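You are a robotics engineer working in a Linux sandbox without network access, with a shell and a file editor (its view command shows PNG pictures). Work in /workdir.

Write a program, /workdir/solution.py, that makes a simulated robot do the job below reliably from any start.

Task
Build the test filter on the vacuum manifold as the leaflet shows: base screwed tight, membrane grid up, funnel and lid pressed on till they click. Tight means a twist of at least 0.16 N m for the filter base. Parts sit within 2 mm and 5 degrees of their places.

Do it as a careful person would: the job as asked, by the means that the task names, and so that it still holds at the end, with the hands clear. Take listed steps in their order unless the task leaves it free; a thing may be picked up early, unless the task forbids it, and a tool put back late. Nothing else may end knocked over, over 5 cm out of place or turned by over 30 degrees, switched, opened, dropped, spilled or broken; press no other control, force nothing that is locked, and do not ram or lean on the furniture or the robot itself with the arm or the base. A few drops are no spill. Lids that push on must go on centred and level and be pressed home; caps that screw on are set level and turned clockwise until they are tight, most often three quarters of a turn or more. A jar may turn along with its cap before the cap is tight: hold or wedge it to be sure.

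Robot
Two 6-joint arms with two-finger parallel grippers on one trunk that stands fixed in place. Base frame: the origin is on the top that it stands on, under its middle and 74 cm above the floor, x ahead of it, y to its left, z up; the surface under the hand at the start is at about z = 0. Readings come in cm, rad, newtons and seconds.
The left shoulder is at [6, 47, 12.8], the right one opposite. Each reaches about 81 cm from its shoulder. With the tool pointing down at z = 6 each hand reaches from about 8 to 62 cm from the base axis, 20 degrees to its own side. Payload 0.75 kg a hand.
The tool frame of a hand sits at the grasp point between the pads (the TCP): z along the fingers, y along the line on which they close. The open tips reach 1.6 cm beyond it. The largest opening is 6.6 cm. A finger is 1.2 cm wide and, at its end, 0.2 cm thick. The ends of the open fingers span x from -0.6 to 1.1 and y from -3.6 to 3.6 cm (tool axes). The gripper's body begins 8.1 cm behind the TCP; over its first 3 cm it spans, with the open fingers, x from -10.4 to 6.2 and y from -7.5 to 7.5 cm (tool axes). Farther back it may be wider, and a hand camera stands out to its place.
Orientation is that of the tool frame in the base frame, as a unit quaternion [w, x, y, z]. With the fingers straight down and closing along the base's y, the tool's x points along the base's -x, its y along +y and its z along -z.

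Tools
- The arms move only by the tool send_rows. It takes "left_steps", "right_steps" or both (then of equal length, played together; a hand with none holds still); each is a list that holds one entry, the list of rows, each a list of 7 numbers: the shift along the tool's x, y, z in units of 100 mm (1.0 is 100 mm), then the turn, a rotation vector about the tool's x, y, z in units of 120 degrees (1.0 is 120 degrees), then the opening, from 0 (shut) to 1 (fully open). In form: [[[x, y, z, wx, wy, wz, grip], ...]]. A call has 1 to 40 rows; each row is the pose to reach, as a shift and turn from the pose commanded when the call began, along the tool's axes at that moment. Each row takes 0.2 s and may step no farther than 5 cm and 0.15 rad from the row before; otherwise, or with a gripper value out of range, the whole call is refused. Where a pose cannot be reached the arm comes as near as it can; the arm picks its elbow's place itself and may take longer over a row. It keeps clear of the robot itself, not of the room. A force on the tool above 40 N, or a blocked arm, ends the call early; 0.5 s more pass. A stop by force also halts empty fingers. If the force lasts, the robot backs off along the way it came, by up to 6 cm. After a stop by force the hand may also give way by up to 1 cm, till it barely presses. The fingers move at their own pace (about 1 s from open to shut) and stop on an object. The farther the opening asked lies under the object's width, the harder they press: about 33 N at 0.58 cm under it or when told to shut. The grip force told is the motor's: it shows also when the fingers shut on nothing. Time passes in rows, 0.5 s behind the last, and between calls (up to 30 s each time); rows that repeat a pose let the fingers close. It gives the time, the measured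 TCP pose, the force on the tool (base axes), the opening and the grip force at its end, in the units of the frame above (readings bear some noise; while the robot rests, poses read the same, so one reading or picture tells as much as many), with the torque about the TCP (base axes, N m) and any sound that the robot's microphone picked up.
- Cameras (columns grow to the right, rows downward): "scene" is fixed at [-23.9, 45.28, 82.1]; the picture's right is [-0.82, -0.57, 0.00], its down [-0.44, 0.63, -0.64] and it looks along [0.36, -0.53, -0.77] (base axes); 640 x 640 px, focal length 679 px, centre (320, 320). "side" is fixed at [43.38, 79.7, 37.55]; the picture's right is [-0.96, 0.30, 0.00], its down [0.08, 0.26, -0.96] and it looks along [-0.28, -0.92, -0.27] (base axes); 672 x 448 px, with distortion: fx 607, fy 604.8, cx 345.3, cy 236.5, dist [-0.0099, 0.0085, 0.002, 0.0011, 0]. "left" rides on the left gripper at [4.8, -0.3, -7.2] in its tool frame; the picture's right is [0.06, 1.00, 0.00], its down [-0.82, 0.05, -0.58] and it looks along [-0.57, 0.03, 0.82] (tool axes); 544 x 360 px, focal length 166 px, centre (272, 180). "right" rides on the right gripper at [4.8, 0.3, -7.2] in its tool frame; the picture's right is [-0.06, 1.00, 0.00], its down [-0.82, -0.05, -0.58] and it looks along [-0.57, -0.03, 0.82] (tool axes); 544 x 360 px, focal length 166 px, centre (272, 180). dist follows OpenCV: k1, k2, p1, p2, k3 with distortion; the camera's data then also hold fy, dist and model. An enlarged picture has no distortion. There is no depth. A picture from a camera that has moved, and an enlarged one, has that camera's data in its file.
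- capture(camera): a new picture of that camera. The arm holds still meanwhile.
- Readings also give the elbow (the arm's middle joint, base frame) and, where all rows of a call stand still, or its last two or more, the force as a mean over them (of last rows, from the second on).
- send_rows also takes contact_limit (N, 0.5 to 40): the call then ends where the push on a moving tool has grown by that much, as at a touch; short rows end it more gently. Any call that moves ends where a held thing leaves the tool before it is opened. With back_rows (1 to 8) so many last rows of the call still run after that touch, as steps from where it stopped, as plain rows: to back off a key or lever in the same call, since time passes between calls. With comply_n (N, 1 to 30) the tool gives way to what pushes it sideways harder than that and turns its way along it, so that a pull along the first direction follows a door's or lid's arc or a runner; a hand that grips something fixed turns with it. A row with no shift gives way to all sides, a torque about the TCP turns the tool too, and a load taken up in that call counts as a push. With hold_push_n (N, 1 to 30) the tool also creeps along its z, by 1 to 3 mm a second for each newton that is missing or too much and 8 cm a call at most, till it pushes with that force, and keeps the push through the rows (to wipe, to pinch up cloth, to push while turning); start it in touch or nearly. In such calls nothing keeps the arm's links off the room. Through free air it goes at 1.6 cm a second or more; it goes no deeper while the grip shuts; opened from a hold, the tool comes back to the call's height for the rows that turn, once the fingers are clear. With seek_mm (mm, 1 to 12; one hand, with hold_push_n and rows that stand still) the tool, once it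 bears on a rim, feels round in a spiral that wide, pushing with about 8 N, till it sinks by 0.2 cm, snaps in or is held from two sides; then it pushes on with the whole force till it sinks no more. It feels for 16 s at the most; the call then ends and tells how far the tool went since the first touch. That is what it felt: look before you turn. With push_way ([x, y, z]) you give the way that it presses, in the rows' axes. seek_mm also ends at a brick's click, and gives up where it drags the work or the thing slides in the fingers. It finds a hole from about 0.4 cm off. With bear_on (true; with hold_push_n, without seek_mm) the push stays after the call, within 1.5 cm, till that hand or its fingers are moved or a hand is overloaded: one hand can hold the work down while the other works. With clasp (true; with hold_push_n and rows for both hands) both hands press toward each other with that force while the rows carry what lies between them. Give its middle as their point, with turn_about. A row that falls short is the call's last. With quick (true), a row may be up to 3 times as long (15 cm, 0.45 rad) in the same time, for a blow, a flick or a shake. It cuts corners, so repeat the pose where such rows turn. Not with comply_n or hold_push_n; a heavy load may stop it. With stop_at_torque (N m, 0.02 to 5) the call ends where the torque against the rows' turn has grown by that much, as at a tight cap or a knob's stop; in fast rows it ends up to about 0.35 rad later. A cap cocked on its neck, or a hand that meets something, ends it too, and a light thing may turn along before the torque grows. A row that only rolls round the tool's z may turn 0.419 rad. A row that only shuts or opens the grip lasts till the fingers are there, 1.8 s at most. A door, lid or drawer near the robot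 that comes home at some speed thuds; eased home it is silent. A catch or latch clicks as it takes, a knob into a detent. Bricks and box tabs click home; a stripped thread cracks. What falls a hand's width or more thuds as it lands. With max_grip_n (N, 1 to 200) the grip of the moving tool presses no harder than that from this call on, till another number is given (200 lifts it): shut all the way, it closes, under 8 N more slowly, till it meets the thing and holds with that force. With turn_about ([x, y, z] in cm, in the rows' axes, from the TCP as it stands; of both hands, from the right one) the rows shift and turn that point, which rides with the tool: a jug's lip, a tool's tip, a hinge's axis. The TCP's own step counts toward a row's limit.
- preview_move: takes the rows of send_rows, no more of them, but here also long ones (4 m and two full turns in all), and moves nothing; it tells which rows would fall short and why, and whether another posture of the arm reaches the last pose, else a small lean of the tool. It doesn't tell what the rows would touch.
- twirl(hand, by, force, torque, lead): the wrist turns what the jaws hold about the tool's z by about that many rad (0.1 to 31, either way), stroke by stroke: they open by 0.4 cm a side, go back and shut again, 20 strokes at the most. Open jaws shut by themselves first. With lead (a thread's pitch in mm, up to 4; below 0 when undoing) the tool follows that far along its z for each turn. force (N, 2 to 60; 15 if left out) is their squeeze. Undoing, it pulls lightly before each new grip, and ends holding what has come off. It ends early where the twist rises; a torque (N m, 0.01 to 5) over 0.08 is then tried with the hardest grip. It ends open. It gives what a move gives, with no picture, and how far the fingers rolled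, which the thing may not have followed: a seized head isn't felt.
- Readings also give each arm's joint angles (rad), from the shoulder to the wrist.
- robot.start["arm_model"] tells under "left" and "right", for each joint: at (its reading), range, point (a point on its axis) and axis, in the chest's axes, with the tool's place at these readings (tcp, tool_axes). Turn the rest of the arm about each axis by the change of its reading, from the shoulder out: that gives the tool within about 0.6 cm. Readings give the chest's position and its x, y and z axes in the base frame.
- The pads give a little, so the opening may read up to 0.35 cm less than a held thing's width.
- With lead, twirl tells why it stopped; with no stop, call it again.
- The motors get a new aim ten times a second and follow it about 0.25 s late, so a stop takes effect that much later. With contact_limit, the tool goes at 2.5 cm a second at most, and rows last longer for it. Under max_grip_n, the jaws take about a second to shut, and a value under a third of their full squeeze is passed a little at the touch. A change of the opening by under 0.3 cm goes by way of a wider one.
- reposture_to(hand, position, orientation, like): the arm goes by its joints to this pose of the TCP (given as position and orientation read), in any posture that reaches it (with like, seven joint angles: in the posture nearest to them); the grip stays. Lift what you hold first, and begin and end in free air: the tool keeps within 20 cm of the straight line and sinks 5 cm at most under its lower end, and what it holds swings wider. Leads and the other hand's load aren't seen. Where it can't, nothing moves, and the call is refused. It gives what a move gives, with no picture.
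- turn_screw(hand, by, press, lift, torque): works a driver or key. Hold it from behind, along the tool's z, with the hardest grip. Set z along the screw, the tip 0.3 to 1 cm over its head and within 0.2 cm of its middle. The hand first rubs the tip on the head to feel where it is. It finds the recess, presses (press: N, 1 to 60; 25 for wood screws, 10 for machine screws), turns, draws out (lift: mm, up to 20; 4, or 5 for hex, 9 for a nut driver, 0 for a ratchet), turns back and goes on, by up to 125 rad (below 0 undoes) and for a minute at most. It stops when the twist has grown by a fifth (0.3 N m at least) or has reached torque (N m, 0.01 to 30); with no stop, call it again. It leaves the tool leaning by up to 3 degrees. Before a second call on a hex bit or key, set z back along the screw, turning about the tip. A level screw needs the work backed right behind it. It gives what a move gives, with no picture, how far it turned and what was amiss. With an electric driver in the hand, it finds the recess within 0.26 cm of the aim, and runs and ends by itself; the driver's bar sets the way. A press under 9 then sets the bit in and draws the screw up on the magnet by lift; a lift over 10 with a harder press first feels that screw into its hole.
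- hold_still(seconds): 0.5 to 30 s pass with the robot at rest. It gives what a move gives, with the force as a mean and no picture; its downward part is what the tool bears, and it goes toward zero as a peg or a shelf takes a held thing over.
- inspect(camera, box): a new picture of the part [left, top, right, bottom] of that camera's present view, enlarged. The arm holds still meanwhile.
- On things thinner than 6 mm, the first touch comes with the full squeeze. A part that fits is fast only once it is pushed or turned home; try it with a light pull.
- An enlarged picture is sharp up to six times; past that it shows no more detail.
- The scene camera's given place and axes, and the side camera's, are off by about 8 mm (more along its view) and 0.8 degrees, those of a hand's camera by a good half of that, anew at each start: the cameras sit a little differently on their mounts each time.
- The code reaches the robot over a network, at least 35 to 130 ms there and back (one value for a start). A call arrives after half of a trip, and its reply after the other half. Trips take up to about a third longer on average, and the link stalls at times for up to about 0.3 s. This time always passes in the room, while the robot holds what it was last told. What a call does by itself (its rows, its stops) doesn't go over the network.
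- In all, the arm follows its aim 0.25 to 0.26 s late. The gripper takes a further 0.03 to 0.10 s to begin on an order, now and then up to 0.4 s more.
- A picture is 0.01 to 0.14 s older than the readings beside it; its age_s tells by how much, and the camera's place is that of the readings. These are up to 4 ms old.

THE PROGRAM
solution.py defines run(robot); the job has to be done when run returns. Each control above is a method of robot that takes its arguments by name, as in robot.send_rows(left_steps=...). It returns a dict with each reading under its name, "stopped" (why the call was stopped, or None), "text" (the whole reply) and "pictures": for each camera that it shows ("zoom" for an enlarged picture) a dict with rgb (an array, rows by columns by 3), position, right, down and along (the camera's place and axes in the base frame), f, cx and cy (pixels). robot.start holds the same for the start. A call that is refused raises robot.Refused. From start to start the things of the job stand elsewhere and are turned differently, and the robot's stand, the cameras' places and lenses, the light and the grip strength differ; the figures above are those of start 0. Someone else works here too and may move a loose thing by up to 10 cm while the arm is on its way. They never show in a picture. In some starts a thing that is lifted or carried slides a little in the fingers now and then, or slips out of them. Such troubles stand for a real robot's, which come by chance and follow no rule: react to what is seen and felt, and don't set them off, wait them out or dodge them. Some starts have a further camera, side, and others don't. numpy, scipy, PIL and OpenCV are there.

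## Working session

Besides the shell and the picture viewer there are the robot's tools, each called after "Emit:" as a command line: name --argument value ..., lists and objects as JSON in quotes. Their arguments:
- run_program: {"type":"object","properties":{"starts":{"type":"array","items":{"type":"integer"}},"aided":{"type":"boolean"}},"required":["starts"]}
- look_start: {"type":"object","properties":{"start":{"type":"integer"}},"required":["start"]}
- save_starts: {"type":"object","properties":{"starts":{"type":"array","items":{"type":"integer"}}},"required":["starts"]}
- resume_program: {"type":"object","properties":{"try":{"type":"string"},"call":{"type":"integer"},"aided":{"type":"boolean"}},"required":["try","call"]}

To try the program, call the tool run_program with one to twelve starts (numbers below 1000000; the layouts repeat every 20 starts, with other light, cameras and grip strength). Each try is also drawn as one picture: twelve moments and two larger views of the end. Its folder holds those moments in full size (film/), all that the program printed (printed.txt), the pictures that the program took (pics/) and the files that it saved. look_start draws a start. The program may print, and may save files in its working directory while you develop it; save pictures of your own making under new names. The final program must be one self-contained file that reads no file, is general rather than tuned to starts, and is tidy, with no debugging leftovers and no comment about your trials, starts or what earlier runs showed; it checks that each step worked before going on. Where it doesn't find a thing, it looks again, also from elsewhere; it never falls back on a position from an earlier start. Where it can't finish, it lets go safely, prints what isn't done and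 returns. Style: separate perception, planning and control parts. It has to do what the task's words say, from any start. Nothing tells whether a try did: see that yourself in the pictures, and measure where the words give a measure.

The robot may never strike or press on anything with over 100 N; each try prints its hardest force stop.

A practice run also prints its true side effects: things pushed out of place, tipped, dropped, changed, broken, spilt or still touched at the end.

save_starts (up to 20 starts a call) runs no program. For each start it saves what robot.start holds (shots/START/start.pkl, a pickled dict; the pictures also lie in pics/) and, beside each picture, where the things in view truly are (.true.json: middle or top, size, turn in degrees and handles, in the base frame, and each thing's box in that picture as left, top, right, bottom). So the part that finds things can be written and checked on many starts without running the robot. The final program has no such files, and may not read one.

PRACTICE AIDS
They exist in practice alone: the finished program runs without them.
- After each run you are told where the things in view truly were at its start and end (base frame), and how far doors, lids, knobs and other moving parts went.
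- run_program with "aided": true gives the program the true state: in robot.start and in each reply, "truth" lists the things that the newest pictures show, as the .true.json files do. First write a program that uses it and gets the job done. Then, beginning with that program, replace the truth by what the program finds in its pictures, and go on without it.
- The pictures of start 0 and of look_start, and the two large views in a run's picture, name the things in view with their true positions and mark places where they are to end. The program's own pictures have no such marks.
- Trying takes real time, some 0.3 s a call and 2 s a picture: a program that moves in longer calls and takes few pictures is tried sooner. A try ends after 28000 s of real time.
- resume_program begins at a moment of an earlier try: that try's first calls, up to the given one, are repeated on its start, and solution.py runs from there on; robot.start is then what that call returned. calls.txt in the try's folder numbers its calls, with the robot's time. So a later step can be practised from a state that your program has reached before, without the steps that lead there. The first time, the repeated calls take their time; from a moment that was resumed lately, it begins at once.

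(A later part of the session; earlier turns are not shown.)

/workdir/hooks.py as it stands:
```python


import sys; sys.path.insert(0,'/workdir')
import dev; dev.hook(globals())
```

```bash
cd /workdir; ls; wc -l src/*.py hooks.py dev.py; cat lg; cat mk.sh
```

```text
__pycache__
build.sh
bundle.py
core.py
dev.py
exp1.py
exp2.py
exp3.py
hooks.py
hough.py
lg
lib.py
mk.sh
mont.py
pics
runs
shots
solution.py
src
start0
t_axis.py
t_circ.py
t_coarse.py
t_fing.py
t_lay.py
t_nip.py
t_parts.py
t_plate.py
t_plot.py
t_relay.py
t_rims.py
t_truth.py
tmp
   86 src/a_base.py
   60 src/b_shapes.py
  177 src/c_view.py
  188 src/d_fit.py
  201 src/e_plan.py
  152 src/f_arm.py
  361 src/g_job.py
    4 hooks.py
   77 dev.py
 1306 total
#!/bin/bash
# brief log: ./lg runs/NNN_startS [extra-regex]
grep -aE "=====|!!!|PLACED|heard|STOP|END|put_down|twirl|${2:-zzzz}" $1/log.txt | cut -c1-${W:-170}
#!/bin/bash
cd /workdir; cat src/[a-y]_*.py > core.py; cat core.py "$@" > solution.py; python3 -m py_compile solution.py
```

```bash
cd /workdir; cat src/g_job.py
```

```text
# ======================================================================================
# Control: the job
# ======================================================================================

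LOOKOUTS = (((22, 32), 45), ((24, 20), -140), ((20, 12), 100), ((26, 26), -40))    # place and roll (degrees)
TIGHT = 0.22                # N m
PUSHES = (7, 10, 13, 16, 20, 25, 30)
SNAPS = {FUNNEL: 1, LID: 2}
ATTEMPTS = 12


@dataclass
class Load:
    arm: Arm
    part: Part
    hold: np.ndarray

    @property
    def pose(self):
        return self.arm.pose @ inverse(self.hold)


class Job:
    def __init__(self, robot):
        self.link = Link(robot)
        self.arms = {hand: Arm(self.link, hand) for hand in FEET}
        self.builder = None                 # the arm nearer to the manifold
        self.bench = Bench()
        self.scene_shift = np.eye(4)        # corrects the scene camera's place
        self.load = None
        self.to_do = list(PARTS)

    # ---- finding things ---------------------------------------------------------------

    def scene(self, picture=None):
        picture = picture or self.link.call("capture", camera="scene")["pictures"]["scene"]
        return View(picture, bench_colour(picture["rgb"]), self.scene_shift @ camera_pose(picture))

    def nearer_arm(self, pose):
        return self.arms["left" if pose[1, 3] > 0 else "right"]

    def prepare(self):
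        """Parks the arms, measures their cameras, and finds the manifold, the easel and the parts."""
        for arm in self.arms.values():
            arm.follow([make_pose((-4, 0, 4)) @ arm.pose, arm.home])
            if not arm.calibrate():
                raise Trouble(f"the {arm.hand} camera does not show the fingertips")
        bench, view = self.bench, self.scene()
        manifold, easel = search_manifold(view), search_easel(view)
        bench.easel, guess = easel_blocks(easel), manifold
        for _ in range(3):
            self.builder = arm = self.nearer_arm(guess)
            self.clear_away(arm)
            self.travel(arm, pointing_down(guess[:3, 3] * (1, 1, 0) + (1, 0, 21), 0))
            close_view = arm.look()
            fit = arm.measure_manifold(search_manifold(close_view), bench.top, 2.0)
            guess = fit.pose
            if fit.support > 0.7 and self.nearer_arm(guess) is arm:
                break
        else:
            raise Trouble("the manifold was not found")
        shift = (guess[:3, 3] - manifold[:3, 3]) * (1, 1, 0)
        self.scene_shift = make_pose(shift * (np.linalg.norm(shift) < 7))
        bench.manifold, bench.easel = guess, easel_blocks(self.scene_shift @ easel)
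        view.camera = self.scene_shift @ view.camera
        bench.note_parts(view)
        bench.note_parts(self.scene(self.link.start["pictures"]["scene"]))
        bench.note_parts(close_view, guess[:3, 3])

    def locate(self, part):
        """Where a loose part lies; if that is not known, looks from above and then with each hand."""
        bench = self.bench
        bench.note_parts(self.scene())
        if part not in bench.spots:
            self.clear_away()
            bench.note_parts(self.scene())
        for (x, y), roll in LOOKOUTS:
            for hand, side in (("left", 1), ("right", -1)):
                if part not in bench.spots:
                    arm, place = self.arms[hand], np.array([x, side * y, 22.0])
                    self.clear_away(arm)
                    self.travel(arm, pointing_down(place, bearing(hand, place) - side * np.radians(roll)))
                    bench.note_parts(arm.look())
        if part not in bench.spots:
            bench.misses = []
            raise Trouble("it was not found")
        return bench.spots[part]

    def measure_seat(self, part, search=0.6):
        in_hand = [apply(self.load.pose, part_body(part))] if self.load else []
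        fit = self.builder.measure_manifold(self.bench.manifold, self.bench.top, search, in_hand)
        if fit.support < 0.6:
            raise Trouble("the manifold is not seen clearly")
        self.bench.manifold = fit.pose
        return self.bench.seat(part)

    def measure_hold(self):
        """Measures how the carried part lies in the fingers now."""
        load = self.load
        fit = load.arm.measure_part(load.part, load.pose, 0.3, 0.03, 0.6)
        if fit.support < 0.4 or load.arm.width < load.part.grip[0] - 0.8:
            raise Trouble("it is not in the fingers as it was")
        load.hold = inverse(fit.pose) @ load.arm.pose
        return load.hold

    def find_on_stack(self, part):
        """The part's pose, if it lies on or about its seat."""
        arm = self.builder
        lookout = tool_pose(self.bench.seat(part), 0, raised(plain_hold(part), part.height - part.grip[1] + 2))
        if aside(arm.pose, lookout) > 1.5:
            self.clear_away(arm)
            self.travel(arm, lookout)
        elif abs(yaw_of(arm.pose)) > 0.1:
            arm.follow([lookout])
        fit = arm.measure_part(part, self.measure_seat(part, 1.2), 0.7, 0.1, 1.2)
        return fit.pose if fit.support > 0.45 else None

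    # ---- moving about -----------------------------------------------------------------

    def find_route(self, arm, goal, onward=(), tries=8):
        points, lowest = gripper_points(arm.width), FUNNEL.height + TIP + 2
        if self.load and self.load.arm is arm:
            points = np.vstack([points, apply(inverse(self.load.hold), part_body(self.load.part)[::3])])
            if all(part in self.bench.spots for part in self.bench.loose):
                lowest = self.load.hold[2, 3] + 3
        for route in route_choices(arm.hand, arm.pose, goal, self.bench.blocks(), points, lowest)[:tries]:
            objection = arm.preview(route + list(onward))
            if not objection:
                return route
            if onward and "no clear posture" in objection:
                break
        return None

    def travel(self, arm, goal):
        route = self.find_route(arm, goal, tries=20)
        if route is None:
            raise Trouble(f"the {arm.hand} arm has no clear route")
        arm.follow(route, 2.0 if self.load else 3.5)

    def clear_away(self, keep=None):
        for arm in self.arms.values():
            if arm is not keep and aside(arm.pose, arm.home) > 4:
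                self.travel(arm, arm.home)

    def go_over(self, arm, part, spot, holds, height):
        """Brings the tool over a spot where it can come down with one of the holds; gives heading and hold."""
        self.clear_away(arm)
        for _, yaw, hold in stance_choices(arm.hand, spot, holds, self.bench.blocks(part)):
            down = tool_pose(upright(spot), yaw, hold)
            above = raised(down, min(height, ceiling(arm.hand, spot) + 1 - down[2, 3]))
            route = self.find_route(arm, above, [down, raised(down, -0.5)])
            if route:
                arm.follow(route, 2.0 if self.load else 3.5)
                return yaw, hold
        return None

    # ---- picking up and putting down --------------------------------------------------

    def grasp(self, arm, part, pose, yaw, hold):
        """Comes down round a part that is in view, and grips it."""
        def aim():
            nonlocal pose
            fit = arm.measure_part(part, pose, 0.5, 0.03, 0.6)
            if fit.support < 0.45:
                raise Trouble("it is not seen clearly")
            pose = fit.pose
            return tool_pose(pose, yaw, hold)

        clear, goal = part.height - part.grip[1], tool_pose(pose, yaw, hold)
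        if arm.pose[2, 3] - goal[2, 3] > clear + 3:
            arm.follow([over(goal, arm.pose, clear + 2)], 1.0, contact_limit=20)
        arm.guide(aim, [clear + 0.7] + [clear - 1.3] * (clear > 2) + [0.0], 0.08)
        arm.grip(0)
        if abs(arm.width - part.grip[0] + 0.15) > 0.4:
            raise Trouble("the fingers have missed it")
        self.load = Load(arm, part, inverse(pose) @ arm.pose)

    def pick_up(self, part):
        bench, spot = self.bench, self.locate(part)
        arm = self.builder
        if ceiling(arm.hand, spot) < part.height + 6:
            arm = max(self.arms.values(), key=lambda arm: ceiling(arm.hand, spot))
        arm.grip(part.grip[0] + 2.4)
        holds = [plain_hold(part, slant) for slant in np.radians([0, 10, -10, 20, -20])]
        stance = self.go_over(arm, part, spot, holds, part.height - part.grip[1] + 6)
        if stance is None or part not in bench.note_parts(arm.look(), spot):
            bench.strike_out(part)
            raise Trouble("it is not to be had where it was seen")
        if np.linalg.norm(bench.spots[part] - spot) > 2.5:
            raise Trouble("it has been moved")
        fit = arm.measure_part(part, upright(bench.spots.pop(part)), (1.5, 1.5, 0.3), 0.05, 1.0)
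        self.grasp(arm, part, fit.pose, *stance)
        bench.loose.remove(part)
        bench.misses = []
        arm.settle(raised(arm.pose, 2), 0.4, 0.6, 1.0)
        self.measure_hold()

    def release(self):
        """Opens the fingers and draws them straight up, clear of the part."""
        arm, part, self.load = self.load.arm, self.load.part, None
        arm.grip(part.grip[0] + 2.4)
        arm.settle(raised(arm.pose, part.height - part.grip[1] + 1.5), 0.2, 0.6)

    def put_down(self):
        """Stands the carried part on a free spot that the building arm reaches."""
        arm, part = self.load.arm, self.load.part
        for spot in free_spots(part, {arm.hand, self.builder.hand}, self.bench.blocks())[:6]:
            stance = self.go_over(arm, part, spot, [self.load.hold], 3)
            if stance:
                break
        else:
            raise Trouble("there is no room to put it down")
        arm.settle(tool_pose(upright(spot + UP * 0.8), stance[0], self.measure_hold()), 0.3, 0.3, 1.0)
        arm.push(2)
        self.bench.loose.append(part)
        self.bench.spots[part] = spot
        self.release()

    # ---- building ---------------------------------------------------------------------

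    def take(self, part):
        """Gets a good hold on the part with the building arm, wherever it is."""
        if not self.load and part not in self.bench.loose:
            pose = self.find_on_stack(part)
            if pose is None:
                self.bench.loose.append(part)
            else:
                return self.grasp(self.builder, part, pose, 0, plain_hold(part))
        for _ in range(4):
            if not self.load:
                self.pick_up(part)
            if self.load.arm is self.builder and lean(self.load.hold) < 0.07:
                return
            self.put_down()
        raise Trouble("the building arm gets no level hold on it")

    def misfit(self):
        """The carried part's pose, as seen from its seat."""
        self.measure_hold()
        return inverse(self.measure_seat(self.load.part)) @ self.load.pose

    @staticmethod
    def has_entered(part, misfit):
        return np.hypot(*misfit[:2, 3]) < 0.3 and misfit[2, 3] < part.entry - 0.12

    def set_on(self):
        """Lowers the carried part, centred and level, till it has entered its seat and rests there."""
        arm, part = self.load.arm, self.load.part

        def aim():
            hold = self.measure_hold()
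            return tool_pose(self.measure_seat(part) @ make_pose(UP * part.entry), 0, hold)

        if aside(self.load.pose, self.bench.seat(part)) > 1.5:
            self.clear_away(arm)
            self.travel(arm, tool_pose(self.bench.seat(part) @ make_pose(UP * (part.entry + 3)), 0, self.load.hold))
            self.measure_seat(part, 2.0)
        elif self.has_entered(part, self.misfit()):
            return
        else:
            arm.settle(raised(arm.pose, 1.2), 0.3, 0.4)
        goal = arm.guide(aim, (1.0, 0.25), 0.05)
        arm.settle(raised(goal, -part.entry / 2), 0.1, 0.12, 0.2, 0.9)
        self.misfit()
        arm.push(3)
        if not self.has_entered(part, self.misfit()):
            raise Trouble("it has not entered its seat")

    def screw_tight(self):
        """Screws the base down, then grips it anew and tries the twist that it bears."""
        arm = self.builder
        for _ in range(4):
            arm.twirl(14.0, TIGHT + 0.03)
            self.release()
            self.take(BASE)
            if arm.meets_twist(TIGHT):
                return
        raise Trouble("it does not come tight")

    def press_home(self):
        """Presses harder and harder, till the snap fits up to the carried part have been heard."""
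        part = self.load.part
        for force in PUSHES:
            if self.link.snaps >= SNAPS[part]:
                return
            self.builder.push(force)
        if self.misfit()[2, 3] > 0.15:
            raise Trouble("it does not click")
        self.link.snaps = SNAPS[part]

    def check_place(self, part):
        pose = self.find_on_stack(part)
        if pose is None:
            raise Trouble("it is not on its seat")
        misfit = inverse(self.bench.seat(part)) @ pose
        self.placed(misfit)
        if np.hypot(*misfit[:2, 3]) > 0.22 or abs(misfit[2, 3]) > 0.3 or lean(misfit) > 0.07:
            raise Trouble("it does not sit right")
        if self.link.snaps < SNAPS.get(part, 0):
            raise Trouble("a snap fit has come undone")

    def placed(self, misfit):
        pass

    def install(self, part):
        self.take(part)
        self.set_on()
        if part is BASE:
            self.screw_tight()
        elif part in SNAPS:
            self.press_home()
        self.release()
        self.check_place(part)

    def recover(self, part):
        """After a step has failed: notes a lost part, and draws empty fingers back from the bench."""
        if self.load:
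            arm = self.load.arm
            arm.grip(0)
            if arm.width > part.grip[0] - 0.8:
                return
            self.load = None
            if aside(arm.pose, self.bench.manifold) > 6:
                self.bench.loose.append(part)
        for arm in self.arms.values():
            if arm.opening < 0.5 or arm.pose[2, 3] < 12:
                arm.grip(OPENING)
                arm.settle(raised(arm.pose, 3), 0.3, 0.6)
                arm.follow([raised(arm.pose, 3)])
                self.bench.note_parts(arm.look(), arm.pose[:3, 3])

    def build(self):
        self.prepare()
        for part in PARTS:
            for _ in range(ATTEMPTS):
                try:
                    self.install(part)
                    break
                except Trouble as trouble:
                    print(f"{part.name}: {trouble}")
                    self.recover(part)
            else:
                raise Trouble(f"the {part.name} could not be fitted")
            self.to_do.remove(part)
            self.bench.top = part.seat + part.height

    def finish(self):
        """Lets go of what is carried, and parks both arms."""
        if self.load:
            self.put_down()
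        self.clear_away()


def run(robot):
    job = Job(robot)
    for stage in (job.build, job.finish):
        try:
            stage()
        except Trouble as trouble:
            print(f"Stopped: {trouble}.")
    print("Not done: " + ", ".join(part.name for part in job.to_do) + "." if job.to_do else "The filter is built.")
```

```bash
cd /workdir; cat src/f_arm.py
```

```text
# ======================================================================================
# Control: one arm and its camera
# ======================================================================================


class Trouble(Exception):
    """A step has not worked."""


class Link:
    """Passes calls on to the robot, and counts the snap fits that are heard to be fast."""

    def __init__(self, robot):
        self.robot, self.start, self.snaps = robot, robot.start, 0

    def call(self, name, **arguments):
        try:
            reply = getattr(self.robot, name)(**arguments)
        except self.robot.Refused as refusal:
            raise Trouble(f"the robot has refused a call ({refusal})") from refusal
        for sound in re.findall("snap|click|pop", " ".join(re.findall("heard:.*", reply["text"]))):
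            self.snaps = max(self.snaps + (-1 if sound == "pop" else 1), 0)
        return reply


class Arm:
    def __init__(self, link, hand):
        self.link, self.hand, self.opening = link, hand, 1.0
        self.note(link.start)
        picture = link.start["pictures"][hand]
        self.mount = inverse(self.pose) @ camera_pose(picture)
        self.camera = self.mount            # in the frame of the fingers, once that is measured
        self.bench = bench_colour(picture["rgb"])
        self.wide = View(picture, self.bench, np.eye(4))
        self.home = pointing_down(FEET[hand] * (0, 0.9, 0) + (21, 0, 30), 0)

    def note(self, reply):
        w, *xyz = reply[f"{self.hand}_orientation"]
        self.pose = make_pose(reply[f"{self.hand}_position"], Rotation.from_quat([*xyz, w]).as_matrix())
        self.width = reply[f"{self.hand}_width"]
        return reply

    # ---- moving -----------------------------------------------------------------------

    def steps(self, path, origin):
        rows, last = [], np.zeros(3)
        for leg in (inverse(origin) @ pose for pose in path):
            vector = turn_vector(leg[:3, :3])
            if np.linalg.norm(vector - last) > np.pi:       # more than half a turn from the origin
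                vector *= 1 - 2 * np.pi / np.linalg.norm(vector)
            rows.append([*leg[:3, 3] / 10, *vector / (2 * np.pi / 3), self.opening])
            last = vector
        return {f"{self.hand}_steps": [np.array(rows).tolist()]}

    def send(self, path, origin, **options):
        return self.note(self.link.call("send_rows", **self.steps(path, origin), **options))

    def preview(self, route):
        """What the robot has against a route; nothing if it is in reach."""
        path = fill_in([self.pose] + route, 8.0, 0.5)
        text = self.link.call("preview_move", **self.steps(path, self.pose))["text"]
        return text if "fall short" in text else ""

    def follow(self, route, stride=3.0, **options):
        """Moves along straight legs through these poses."""
        path = [self.pose] + fill_in([self.pose] + route, stride)
        for first in range(0, len(path) - 1, 40):
            reply = self.send(path[first + 1:first + 41], path[first], **options)
            if reply["stopped"]:
                raise Trouble(reply["stopped"])

    def settle(self, goal, across, along, stride=0.5, slack=2.6):
        """Creeps to a pose, against the joints' friction, till the readings agree with it.

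        It rises or sinks in short strides, and only while it is in line with the goal. It gives
        up where it trails the way down by more than the slack.
        """
        start, asked = self.pose[2, 3], 0.0
        for _ in range(14 + int(abs(goal[2, 3] - start) / stride)):
            error = offset(self.pose, goal)
            if aside(self.pose, goal) < across and abs(error[2]) < along and np.linalg.norm(error[3:]) < 0.02:
                return
            step = error * (0.8, 0.8, 0.8, 0.4, 0.4, 0.7)
            step[2] = np.clip(step[2], -stride, stride) * (aside(self.pose, goal) < across + 0.12)
            asked += step[2]
            if self.pose[2, 3] - start - asked > slack:
                return
            self.follow([make_pose(self.pose[:3, 3] + step[:3], turn(step[3:]) @ self.pose[:3, :3])], 1.0)

    def guide(self, aim, gaps, across):
        """Comes down to each of these heights over a goal that aim() measures anew; gives the goal."""
        goal = aim()
        for gap in gaps:
            for _ in range(3):
                self.settle(over(goal, self.pose, gap), across + 0.03 * gap, 0.12 + 0.1 * gap)
                goal = aim()
                if aside(self.pose, over(goal, self.pose, gap)) < 2 * across + 0.03 * gap:
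                    break
        return goal

    def grip(self, width):
        self.opening = float(np.clip(width / OPENING, 0, 1))
        self.send([self.pose] * 3, self.pose)

    def push(self, force):
        """Bears straight down with that force."""
        self.send([self.pose] * 7, self.pose, hold_push_n=force, push_way=(-self.pose[2, :3]).tolist())

    def twirl(self, angle, torque):
        self.note(self.link.call("twirl", hand=self.hand, by=angle, force=15, torque=torque, lead=2.0 * np.sign(angle)))
        self.opening = 1.0

    def meets_twist(self, torque):
        """Turns what it holds slowly clockwise; tells whether that torque has come against it."""
        path = [self.pose @ make_pose(rotation=turn(UP * 0.015 * row)) for row in range(1, 41)]
        return "torque" in (self.send(path, self.pose, stop_at_torque=torque)["stopped"] or "")

    # ---- looking ----------------------------------------------------------------------

    def look(self, points=None):
        """A view in the base frame as this arm reads it, enlarged about the points if any are given."""
        if points is None:
            picture = self.link.call("capture", camera=self.hand)["pictures"][self.hand]
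        else:
            box = zoom_box(self.wide.project(apply(inverse(self.pose @ self.camera), points)), self.wide.size)
            picture = self.link.call("inspect", camera=self.hand, box=box)["pictures"]["zoom"]
        self.pose = camera_pose(picture) @ inverse(self.mount)
        return View(picture, self.bench, self.pose @ self.camera)

    def fingers(self):
        return [apply(self.pose, body) for body in finger_bodies(self.width)]

    def calibrate(self):
        """Measures where the camera sits from how it sees the open fingertips."""
        self.bench = bench_colour(self.look().rgb)
        view = self.look(apply(self.pose, [(x, y, z) for x in (-1, 2) for y in (-5, 5) for z in (-1, 2.5)]))
        fit = fit_shape(view, lambda eye: finger_contours(self.width), self.pose, 0.5, 0.008, 1.5)
        if fit.support > 0.6:
            self.camera = inverse(fit.pose) @ view.camera
        return fit.support > 0.6

    def measure_part(self, part, guess, shift, tilt, search):
        view = self.look(apply(guess, part_body(part, 0.5 + 0.7 * search)))
        hidden = cover(view, [] if part is FUNNEL else self.fingers())
        return fit_shape(view, lambda eye: rim_contours(part.rims, eye), guess, shift, tilt, search, hidden)

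    def measure_manifold(self, guess, top, search, in_hand=()):
        view = self.look(apply(guess, rectangle(*PLATE[:2] + 1 + 0.6 * search, PLATE[2], 2)))
        bodies = self.fingers() + [apply(guess, body) for body in manifold_bodies(top)] + list(in_hand)
        return fit_shape(view, lambda eye: plate_contours(), guess, (2, 2, 0.5), 0.1, search, cover(view, bodies))
```

```bash
cd /workdir; cat src/a_base.py src/b_shapes.py; cat dev.py hooks.py
```

```text
"""Builds the test filter on the vacuum manifold.

The parts are found in the scene camera, then measured, held and guided with the hand
cameras: the outlines of the known shapes are fitted to enlarged pictures, so that the held
part and its seat are both known in the frame of the fingers, whatever the arm's own errors.

Lengths are in cm and angles in rad. A pose is a 4 x 4 matrix.
"""
import re
from dataclasses import dataclass

import cv2
import numpy as np
from scipy.ndimage import gaussian_filter1d, maximum_filter
from scipy.spatial.transform import Rotation

# ======================================================================================
# Geometry
# ======================================================================================

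UP = np.array([0.0, 0.0, 1.0])
FINGERS_DOWN = np.diag([-1.0, 1.0, -1.0])


def make_pose(position=(0, 0, 0), rotation=np.eye(3)):
    pose = np.eye(4)
    pose[:3, :3], pose[:3, 3] = rotation, position
    return pose


def inverse(pose):
    return make_pose(-pose[:3, :3].T @ pose[:3, 3], pose[:3, :3].T)


def apply(pose, points):
    return np.asarray(points) @ pose[:3, :3].T + pose[:3, 3]


def turn(vector):
    return Rotation.from_rotvec(vector).as_matrix()


def turn_vector(rotation):
    return Rotation.from_matrix(rotation).as_rotvec()


def turn_between(a, b):
    """The smallest rotation vector that takes the unit vector a to b."""
    normal = np.cross(a, b)
    size = np.linalg.norm(normal)
    return normal * np.arctan2(size, a @ b) / max(size, 1e-12)


def offset(start, end):
    """The shift and the rotation vector from one pose to another."""
    return np.r_[end[:3, 3] - start[:3, 3], turn_vector(end[:3, :3] @ start[:3, :3].T)]


def upright(position, yaw=0.0):
    return make_pose(position, turn(UP * yaw))


def pointing_down(position, yaw):
    return make_pose(position, turn(UP * yaw) @ FINGERS_DOWN)


def yaw_of(pose):
    """The heading of a thing that stands upright or of a tool that points down."""
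    return np.arctan2(-pose[0, 1], pose[1, 1])


def aside(pose, other):
    """How far apart two poses are, seen from above."""
    return np.hypot(*(pose[:2, 3] - other[:2, 3]))


def lean(pose):
    """The angle between a pose's z axis and the vertical."""
    return np.arccos(min(abs(pose[2, 2]), 1.0))


def ramp(values, low, high):
    """0 at low, 1 at high, and level beyond both."""
    return np.clip((values - low) / (high - low), 0.0, 1.0)


# ======================================================================================
# The things of the job
# ======================================================================================


@dataclass(frozen=True)
class Rim:
    """A circular edge of a round part, and how it shows in a picture."""
    radius: float
    height: float
    side: str          # the stretch that shows: "all", "near" or "far"
    channel: str       # the colour channel that steps across it
    inside: int        # +1 where that channel is higher inside the circle, else -1
    outline: bool = False


@dataclass(frozen=True)
class Part:
    name: str
    colour: str
    radius: float
    band: tuple        # the heights between which the part is that wide
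    height: float
    grip: tuple        # its width where it is gripped, and the height of the fingertips there
    seat: float        # the height of its foot above the bench, once it is in place
    entry: float       # how far it sinks to there from where it first can touch
    rims: tuple


BASE = Part("filter base", "orange", 2.88, (2.1, 3.2), 3.6, (5.7, 1.05), 8.0, 0.95, (
    Rim(2.88, 3.2, "far", "orange", 1, True), Rim(2.88, 2.1, "near", "orange", 1, True),
    Rim(2.44, 3.6, "far", "orange", 1, True), Rim(2.44, 3.6, "near", "light", 1),
    Rim(2.13, 3.5, "far", "light", -1)))
DISC = Part("support disc", "steel", 2.1, (0.1, 0.9), 1.0, (4.2, 0.3), 11.22, 0.4, (
    Rim(2.1, 0.9, "all", "grey", 1, True),))
RING = Part("membrane ring", "green", 2.44, (0.0, 1.0), 1.0, (4.9, 0.3), 11.6, 0.65, (
    Rim(2.44, 1.0, "far", "green", 1, True), Rim(2.44, 0.0, "near", "green", 1, True),
    Rim(2.13, 1.0, "near", "green", -1), Rim(2.13, 0.88, "far", "light", 1)))
FUNNEL = Part("filter funnel", "clear", 2.87, (0.0, 7.5), 7.5, (5.7, 4.4), 11.2, 1.4, (
    Rim(2.85, 7.5, "far", "cool", 1, True), Rim(2.83, 1.45, "near", "cool", 1, True),
    Rim(2.13, 1.65, "far", "light", -1), Rim(2.52, 1.95, "far", "light", 1)))
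LID = Part("vented lid", "blue", 2.95, (0.7, 1.05), 2.6, (1.8, 1.55), 18.05, 0.7, (
    Rim(2.95, 1.0, "far", "blue", 1, True), Rim(2.95, 0.7, "near", "blue", 1, True),
    Rim(0.9, 2.45, "far", "blue", -1), Rim(0.9, 1.1, "near", "blue", -1)))
PARTS = (BASE, DISC, RING, FUNNEL, LID)

PLATE = np.array([8.5, 5.0, 0.8])      # the manifold's plate: half length, half width, top
TAB = np.array([10.75, 1.2, 0.2])       # the lugs at its ends
EASEL = np.array([9.65, 21.0, 26.5])    # the leaflet's easel: half depth, half width, top


# One finger in the tool frame, with y counted from its pad: the corners of its tip's outline
# as the hand camera sees it, and its whole body.
FINGERTIP = np.array([(1.49, 0.86, -0.9), (0.87, 0.14, 1.6), (0.87, 0, 1.6), (-0.13, 0, 1.6), (-0.53, 0, -0.9)])
FINGER = np.vstack([FINGERTIP, [(2.5, 1.9, -4.5), (-1.5, 0, -4.5), (2.2, 0, -4.5), (-1.5, 1.9, -4.5)]])


OPENING = 6.6                           # of the open fingers
TIP = 1.6                               # how far they reach beyond the TCP

"""dev-only hooks: logs every call and saves every fit with an overlay"""
import pickle, cv2, numpy as np, os, sys, time
np.set_printoptions(precision=2, suppress=True, linewidth=170)
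OUT=open('log.txt','a'); N=[0]; CALL=[0]; TRUTH={}
def pr(*a): print(f'[{CALL[0]}]',*a,file=OUT,flush=True)
def tr(part):
    t=TRUTH.get(part.name.split()[-1]); return '' if t is None else f"T{t['centre'][:2]} z{t['foot_top_z'][0]} tilt{t['tilt']} yaw{t['yaw']}"
KEYS=('position','orientation','ft_force','mean force','ft_torque','width','grip_force','joint angles','elbow')
class Spy:
    def __init__(s,r): s._r=r; s.start=r.start; s.Refused=r.Refused; s._t(r.start)
    def _t(s,r):
        for t in r.get('truth') or []: TRUTH[t['name'].split()[-1]]=t
    def __getattr__(s,n):
        def f(**k):
            r=getattr(s._r,n)(**k); CALL[0]+=1; s._t(r)
            ex=[l for l in r['text'].split('\n') if not l.startswith(('time','chest','left joints','right joints','every row','stops so far','stopped')) and not l.split(':')[0].endswith(KEYS)]
            o={a:b for a,b in k.items() if 'steps' not in a and a not in('contact_limit','push_way')}
            if n=='preview_move':
                if ex: pr('preview',ex[0][22:100])
            elif n in('inspect','capture'):
                if 'heard' in r['text']: pr(n,[l for l in ex if 'heard' in l])
            else:
                h='left' if 'left_steps' in k or k.get('hand')=='left' else 'right'
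                if ex or r['stopped'] or o: pr('CALL',n if n!='send_rows' else '',o or '',('STOP '+r['stopped']) if r['stopped'] else '',[e[:120] for e in ex] or '',*[r.get(f'{h}_{x}','') for x in('position','ft_force','ft_torque','width')])
                else: pr('      .',h[0],len(k[h+'_steps'][0]),*[r.get(f'{h}_{x}','') for x in('position','ft_force','ft_torque','width')])
            return r
        return f
def hook(G):
    fit=G['fit_shape']
    def fit_shape(view,shape,guess,shift,tilt,search=0.0,hidden=None,**k):
        F=fit(view,shape,guess,shift,tilt,search,hidden,**k); N[0]+=1; fr=sys._getframe(1); part=fr.f_locals.get('part')
        what=part.name.split()[-1] if part else fr.f_code.co_name.split('_')[-1]
        name=f'f{N[0]:03d}_{what}_{fr.f_back.f_code.co_name}'; img=cv2.resize(view.rgb[:,:,::-1],None,fx=2,fy=2,interpolation=cv2.INTER_CUBIC)
        cs=shape(G['apply'](G['inverse'](F.pose),view.camera[:3,3]))
        for c in cs:
            U=view.project(G['apply'](F.pose,c.points)); H=view.sample(hidden,U) if hidden is not None else 0*U[:,0]
            for u,h in zip(U,H):
                if np.all(abs(u)<1e4): cv2.circle(img,tuple(int(x) for x in np.round(((u+0.5)*2-0.5)*16)),24,(255,255,0) if h>.5 else (0,0,255),-1,cv2.LINE_AA,4)
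        cv2.putText(img,f'{F.support:.2f} {F.count}',(5,60),0,1,(0,255,255),2); cv2.imwrite(name+'.jpg',img,[cv2.IMWRITE_JPEG_QUALITY,80])
        arm=fr.f_locals.get('self')
        pickle.dump(dict(pic=view.picture,bench=view.bench,camera=view.camera,guess=guess,pose=F.pose,hidden=None if hidden is None else np.packbits(hidden>.5),args=(shift,tilt,search),truth=dict(TRUTH),call=CALL[0],support=F.support,tool=getattr(arm,'pose',None),hand=getattr(arm,'hand',None),width=getattr(arm,'width',None)),open(name+'.pk','wb'))
        pr('  ',name,f'sup {F.support:.2f} n {F.count}','pos',F.pose[:3,3],'d',F.pose[:3,3]-guess[:3,3],'tilt',np.degrees(G['turn_between'](G['UP'],F.pose[:3,2]))[:2].round(1),tr(part) if part else '')
        return F
    G['fit_shape']=fit_shape
    init=G['View'].__init__
    def vinit(s,picture,bench,camera=None): init(s,picture,bench,camera); s.picture=picture; s.bench=bench
    G['View'].__init__=vinit
    def wrap(cls,name,after=None,before=None):
        f=getattr(G.get(cls),name,None)
        if f is None: return
        def g(s,*a,**k):
            c=CALL[0]
            if before: before(s,*a,**k)
            try: r=f(s,*a,**k)
            except G['Trouble'] as t:
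                if not getattr(t,'seen',0): t.seen=1; pr('!!!',name,t)
                raise
            if after: after(s,r,CALL[0]-c,*a,**k)
            return r
        setattr(G[cls],name,g)
    deg=lambda P:np.degrees(P[:2,2]).round(1)
    wrap('Arm','settle',lambda s,r,n,goal,*a,**k:pr('   settle',n,'err mm',(G['offset'](goal,s.pose)[:3]*10).round(1),'deg %.1f'%np.degrees(np.linalg.norm(G['offset'](goal,s.pose)[3:]))))
    cur=[None]
    def begin(s,p): cur[0]=p; pr('=====',p.name,tr(p))
    wrap('Job','install',before=begin)
    wrap('Job','go_over',lambda s,r,n,arm,part,spot,*a:pr('over',arm.hand,spot,r and 'yaw %.0f lean %.0f'%(np.degrees(r[0]),np.degrees(G['lean'](r[1]))),n,'calls'))
    wrap('Job','measure_hold',lambda s,r,n,*a,**k:pr('   hold',G['inverse'](s.load.hold)[:3,3],deg(G['inverse'](s.load.hold)),s.load.arm.width))
    wrap('Job','misfit',lambda s,r,n,*a:pr('misfit',r[:3,3],deg(r),tr(s.load.part)))
    wrap('Job','placed',lambda s,r,n,m:pr('PLACED',m[:3,3],deg(m),'snaps',s.link.snaps,tr(cur[0])))
    wrap('Bench','note_parts',lambda s,r,n,*a:pr('seen',{p.name.split()[-1]:x[:2].round(1).tolist() for p,x in r.items()}))
    for n in('put_down','set_on','recover','grasp','release','prepare','finish'): wrap('Job',n,before=lambda s,*a,n=n,**k:pr(n))
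    run=G['run']
    def run2(robot):
        t=time.time(); c=time.process_time()
        try: run(Spy(robot))
        finally: pr('END real %.0f cpu %.0f'%(time.time()-t,time.process_time()-c))
    G['run']=run2


import sys; sys.path.insert(0,'/workdir')
import dev; dev.hook(globals())
```

```bash
cd /workdir; cat src/e_plan.py
```

```text
# ======================================================================================
# Planning: clear grasps and routes
# ======================================================================================

FEET = {"left": np.array([6.0, 47.0, 0.0]), "right": np.array([6.0, -47.0, 0.0])}    # of the arms
REACH = 59.0                            # from the shoulder to the wrist, with a little to spare
WRIST = 7.2                             # the wrist's height over the shoulder, less the TCP's over the bench


@dataclass
class Block:
    """An obstacle on the bench: an upright box with rounded corners, or with no sides a cylinder."""
    pose: np.ndarray
    radius: float
    top: float
    half: tuple = (0.0, 0.0)

    def distance(self, points):
        flat = apply(inverse(self.pose), points)[..., :2]
        side = np.linalg.norm(np.maximum(abs(flat) - self.half, 0), axis=-1) - self.radius
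        above = points[..., 2] - self.top
        return np.hypot(np.maximum(side, 0), np.maximum(above, 0)) + np.minimum(np.maximum(side, above), 0)


def robot_blocks():
    pole = [Block(upright((x, 0, 0)), radius, top)
            for x, radius, top in ((0, 4.6, 4.5), (0, 3.3, 9), (-2, 2, 16), (-5, 2, 26), (-8, 2, 60))]
    return pole + [Block(upright(foot), 9.0, 2.0) for foot in FEET.values()]


def manifold_blocks(pose, top):
    level = upright(pose[:3, 3] * (1, 1, 0), yaw_of(pose))
    return [Block(level, 0, PLATE[2], PLATE[:2]), Block(level, 1.7, 5.8, (8.5, 0)),
            Block(level, 3.0 if top > 10 else 1.5, top)]


def easel_blocks(pose):
    """The leaning leaflet as a flight of steps, and the wall behind it."""
    depth, width, top = EASEL
    steps = [Block(pose @ upright((depth * rise, 0, 0)), 0, top * (rise + 1 / 16), (depth * (1 - rise), width))
             for rise in np.arange(8) / 8]
    return steps + [Block(pose @ upright((depth + 15, 0, 0)), 0, 100, (10, 60))]


def gripper_points(opening):
    """Points on the outside of the gripper, in the tool frame."""
    fingers = [(0.4 + x * (0.6 + 0.2 * back), side * (opening / 2 + 0.2 + 0.3 * back), TIP - back)
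               for back in (0, 2, 4, 6, 8) for x in (-1, 1) for side in (-1, 1)]
    rail = [(x, y, z) for x in (-3, 3) for y in np.linspace(-7.5, 7.5, 7) for z in (-8.1, -12)]
    mounts = ((4, -6.5), (6.2, -6.5), (6.2, -11), (-6, -9), (-10.4, -10), (-14, -12), (-14, -17))
    return np.array(fingers + rail + [(x, y, z) for x, z in mounts for y in (-2.5, 0, 2.5)])


def distances(blocks, points):
    return np.min([block.distance(points) for block in blocks], axis=0)


def clearances(blocks, poses, points):
    """For each pose of the tool, how near these points of it come to any block."""
    return distances(blocks, np.array([apply(pose, points) for pose in poses])).min(-1)


def raised(pose, height):
    return make_pose(UP * height) @ pose


def over(goal, pose, gap):
    """The tool's pose at a gap above a goal, for a tool that comes straight down from this pose.

    The arm misreads its tilt, so what stands upright seems to lean: the tool keeps to the place
    where the goal's axis passes its present height.
    """
    height = pose[2, 3] - goal[2, 3]
    return make_pose(UP * gap + height * (goal[:3, 2] / goal[2, 2] - UP) * (lean(goal) < 0.12)) @ goal


def blend(start, end, share):
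    step = share * offset(start, end)
    return make_pose(start[:3, 3] + step[:3], turn(step[3:]) @ start[:3, :3])


def fill_in(poses, stride, swing=0.12):
    """The poses along straight legs through these, at most a stride and a swing apart."""
    path = []
    for start, end in zip(poses, poses[1:]):
        leg = offset(start, end)
        count = int(max(np.linalg.norm(leg[:3]) / stride, np.linalg.norm(leg[3:]) / swing)) + 1
        path += [blend(start, end, (k + 1) / count) for k in range(count)]
    return path


def bearing(hand, position):
    """The heading from the arm's foot to a place."""
    return np.arctan2(*(position - FEET[hand])[1::-1])


def ceiling(hand, position):
    """How high the arm can hold its TCP over a place, with the fingers down."""
    return np.sqrt(max(REACH ** 2 - np.sum((position - FEET[hand])[:2] ** 2), 0)) - WRIST


def wrist_roll(hand, pose):
    return (yaw_of(pose) - bearing(hand, pose[:3, 3]) + np.pi) % (2 * np.pi) - np.pi


def plain_hold(part, slant=0.0):
    """A hold is the tool's pose in the frame of the part. This one leans about the line of closing."""
    tips = pointing_down(UP * (part.grip[1] + 0.5 * abs(slant)), 0)
    return tips @ make_pose(rotation=turn((0, slant, 0))) @ make_pose((0, 0, -TIP))


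def tool_pose(pose, yaw, hold):
    """The tool's pose, at a heading, that has this hold on a round part at that pose."""
    level = make_pose(pose[:3, 3], turn(turn_between(UP, pose[:3, 2])))
    return level @ upright((0, 0, 0), yaw - yaw_of(hold)) @ hold


def stance_choices(hand, spot, holds, blocks):
    """(cost, heading, hold) for the tool over a spot, the best first: clear of all else, and upright."""
    points, ahead, choices = gripper_points(OPENING), bearing(hand, spot), []
    for hold in holds:
        for roll in np.radians(np.arange(-150, 151, 15)):
            pose = tool_pose(upright(spot), ahead + roll, hold)
            room = clearances(blocks, [raised(pose, height) for height in (0, 4, 8)], points).min()
            if room > 0.3:
                cost = 3 / min(room, 5.0) + 12 * lean(hold) + 0.5 * abs(roll)
                choices.append((cost, ahead + roll, hold))
    return sorted(choices, key=lambda choice: choice[0])


def route_choices(hand, start, goal, blocks, points, lowest):
    """Clear routes, the best first: up, across by way of a corner, and down."""
    def at_height(pose, height):
        return raised(pose, max(min(height, ceiling(hand, pose[:3, 3])) - pose[2, 3], 0))

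    middle = (start[:3, 3] + goal[:3, 3]) / 2
    corners = [middle] + [np.array([x, y, 0]) for x in (13, 20, 27) for y in (start[1, 3], middle[1], goal[1, 3])]
    roll = (wrist_roll(hand, start) + wrist_roll(hand, goal)) / 2
    needed, routes = min(1.5, clearances(blocks, [start, goal], points).min() - 0.3), []
    for height in np.unique(np.maximum([middle[2], 12, 16, 20, 24, 28], max(min(start[2, 3], goal[2, 3]), lowest))):
        for corner in corners:
            between = at_height(pointing_down(corner * (1, 1, 0), bearing(hand, corner) + roll), height)
            route = [start, at_height(start, height), between, at_height(goal, height), goal]
            room = clearances(blocks, fill_in(route, 2.0, 0.25), points)
            if room.min() > needed and between[2, 3] >= min(start[2, 3], goal[2, 3]) - 0.1:
                length = np.linalg.norm(np.diff([pose[:3, 3] for pose in route], axis=0), axis=1).sum()
                routes.append((length + 2 * np.maximum(4 - room, 0).sum(), route[1:]))
    return [route for _, route in sorted(routes, key=lambda entry: entry[0])]


def free_spots(part, hands, blocks):
    """Places on the bench with room around them that all these hands reach, the best first."""
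    spots = grid((8, -30), (32, 30), 1.5).reshape(-1, 3)
    spots = spots[[min(ceiling(hand, spot) for hand in hands) > part.height + 7 for spot in spots]]
    low, high = (distances(blocks, spots + UP * height) for height in (0, part.grip[1] + 9))
    merit = np.minimum(np.minimum(low - part.radius, high - 6), 5) - 0.02 * np.linalg.norm(spots - (18, 0, 0), axis=1)
    return [spots[i] for i in np.argsort(-merit) if low[i] > part.radius + 1.5]


class Bench:
    """What is known of the things on the bench."""

    def __init__(self):
        self.manifold = None                # its pose, as the building arm reads it
        self.top = 9.0                      # of what stands on it
        self.easel = []
        self.loose = list(PARTS)            # the parts that lie on the bench
        self.spots = {}                     # where they were last seen
        self.misses = []                    # (part, spot) where a close look has found nothing

    def fixtures(self):
        return robot_blocks() + ([] if self.manifold is None else manifold_blocks(self.manifold, self.top))

    def blocks(self, without=None):
        parts = [Block(upright(spot), part.radius, part.height)
                 for part, spot in self.spots.items() if part is not without]
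        return self.fixtures() + self.easel + parts

    def seat(self, part):
        return self.manifold @ make_pose(UP * part.seat)

    def note_parts(self, view, around=None):
        """Notes where a view shows loose parts, on the whole bench or closely around a spot; gives those."""
        spots = grid((-8, -48), (44, 48), 0.4) if around is None else grid(around[:2] - 14, around[:2] + 14, 0.25)
        seen = {}
        for part in (part for part in (BASE, LID, RING, FUNNEL, DISC) if part in self.loose):
            taken = list(seen.values()) + [spot for missed, spot in self.misses if missed is part]
            for score, spot in search_part(view, part, spots):
                moved = np.linalg.norm(spot - self.spots.get(part, spot)) > 4
                free = distances(self.fixtures(), spot) > 0.5 and distances(self.easel, spot) > -1
                if score > (0.45 if moved else 0.2) and free and all(np.linalg.norm(spot - t) > 3 for t in taken):
                    seen[part] = spot
                    if moved or around is not None or part not in self.spots:
                        self.spots[part] = spot
                    break
        return seen

    def strike_out(self, part):
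        self.misses.append((part, self.spots.pop(part)))
```

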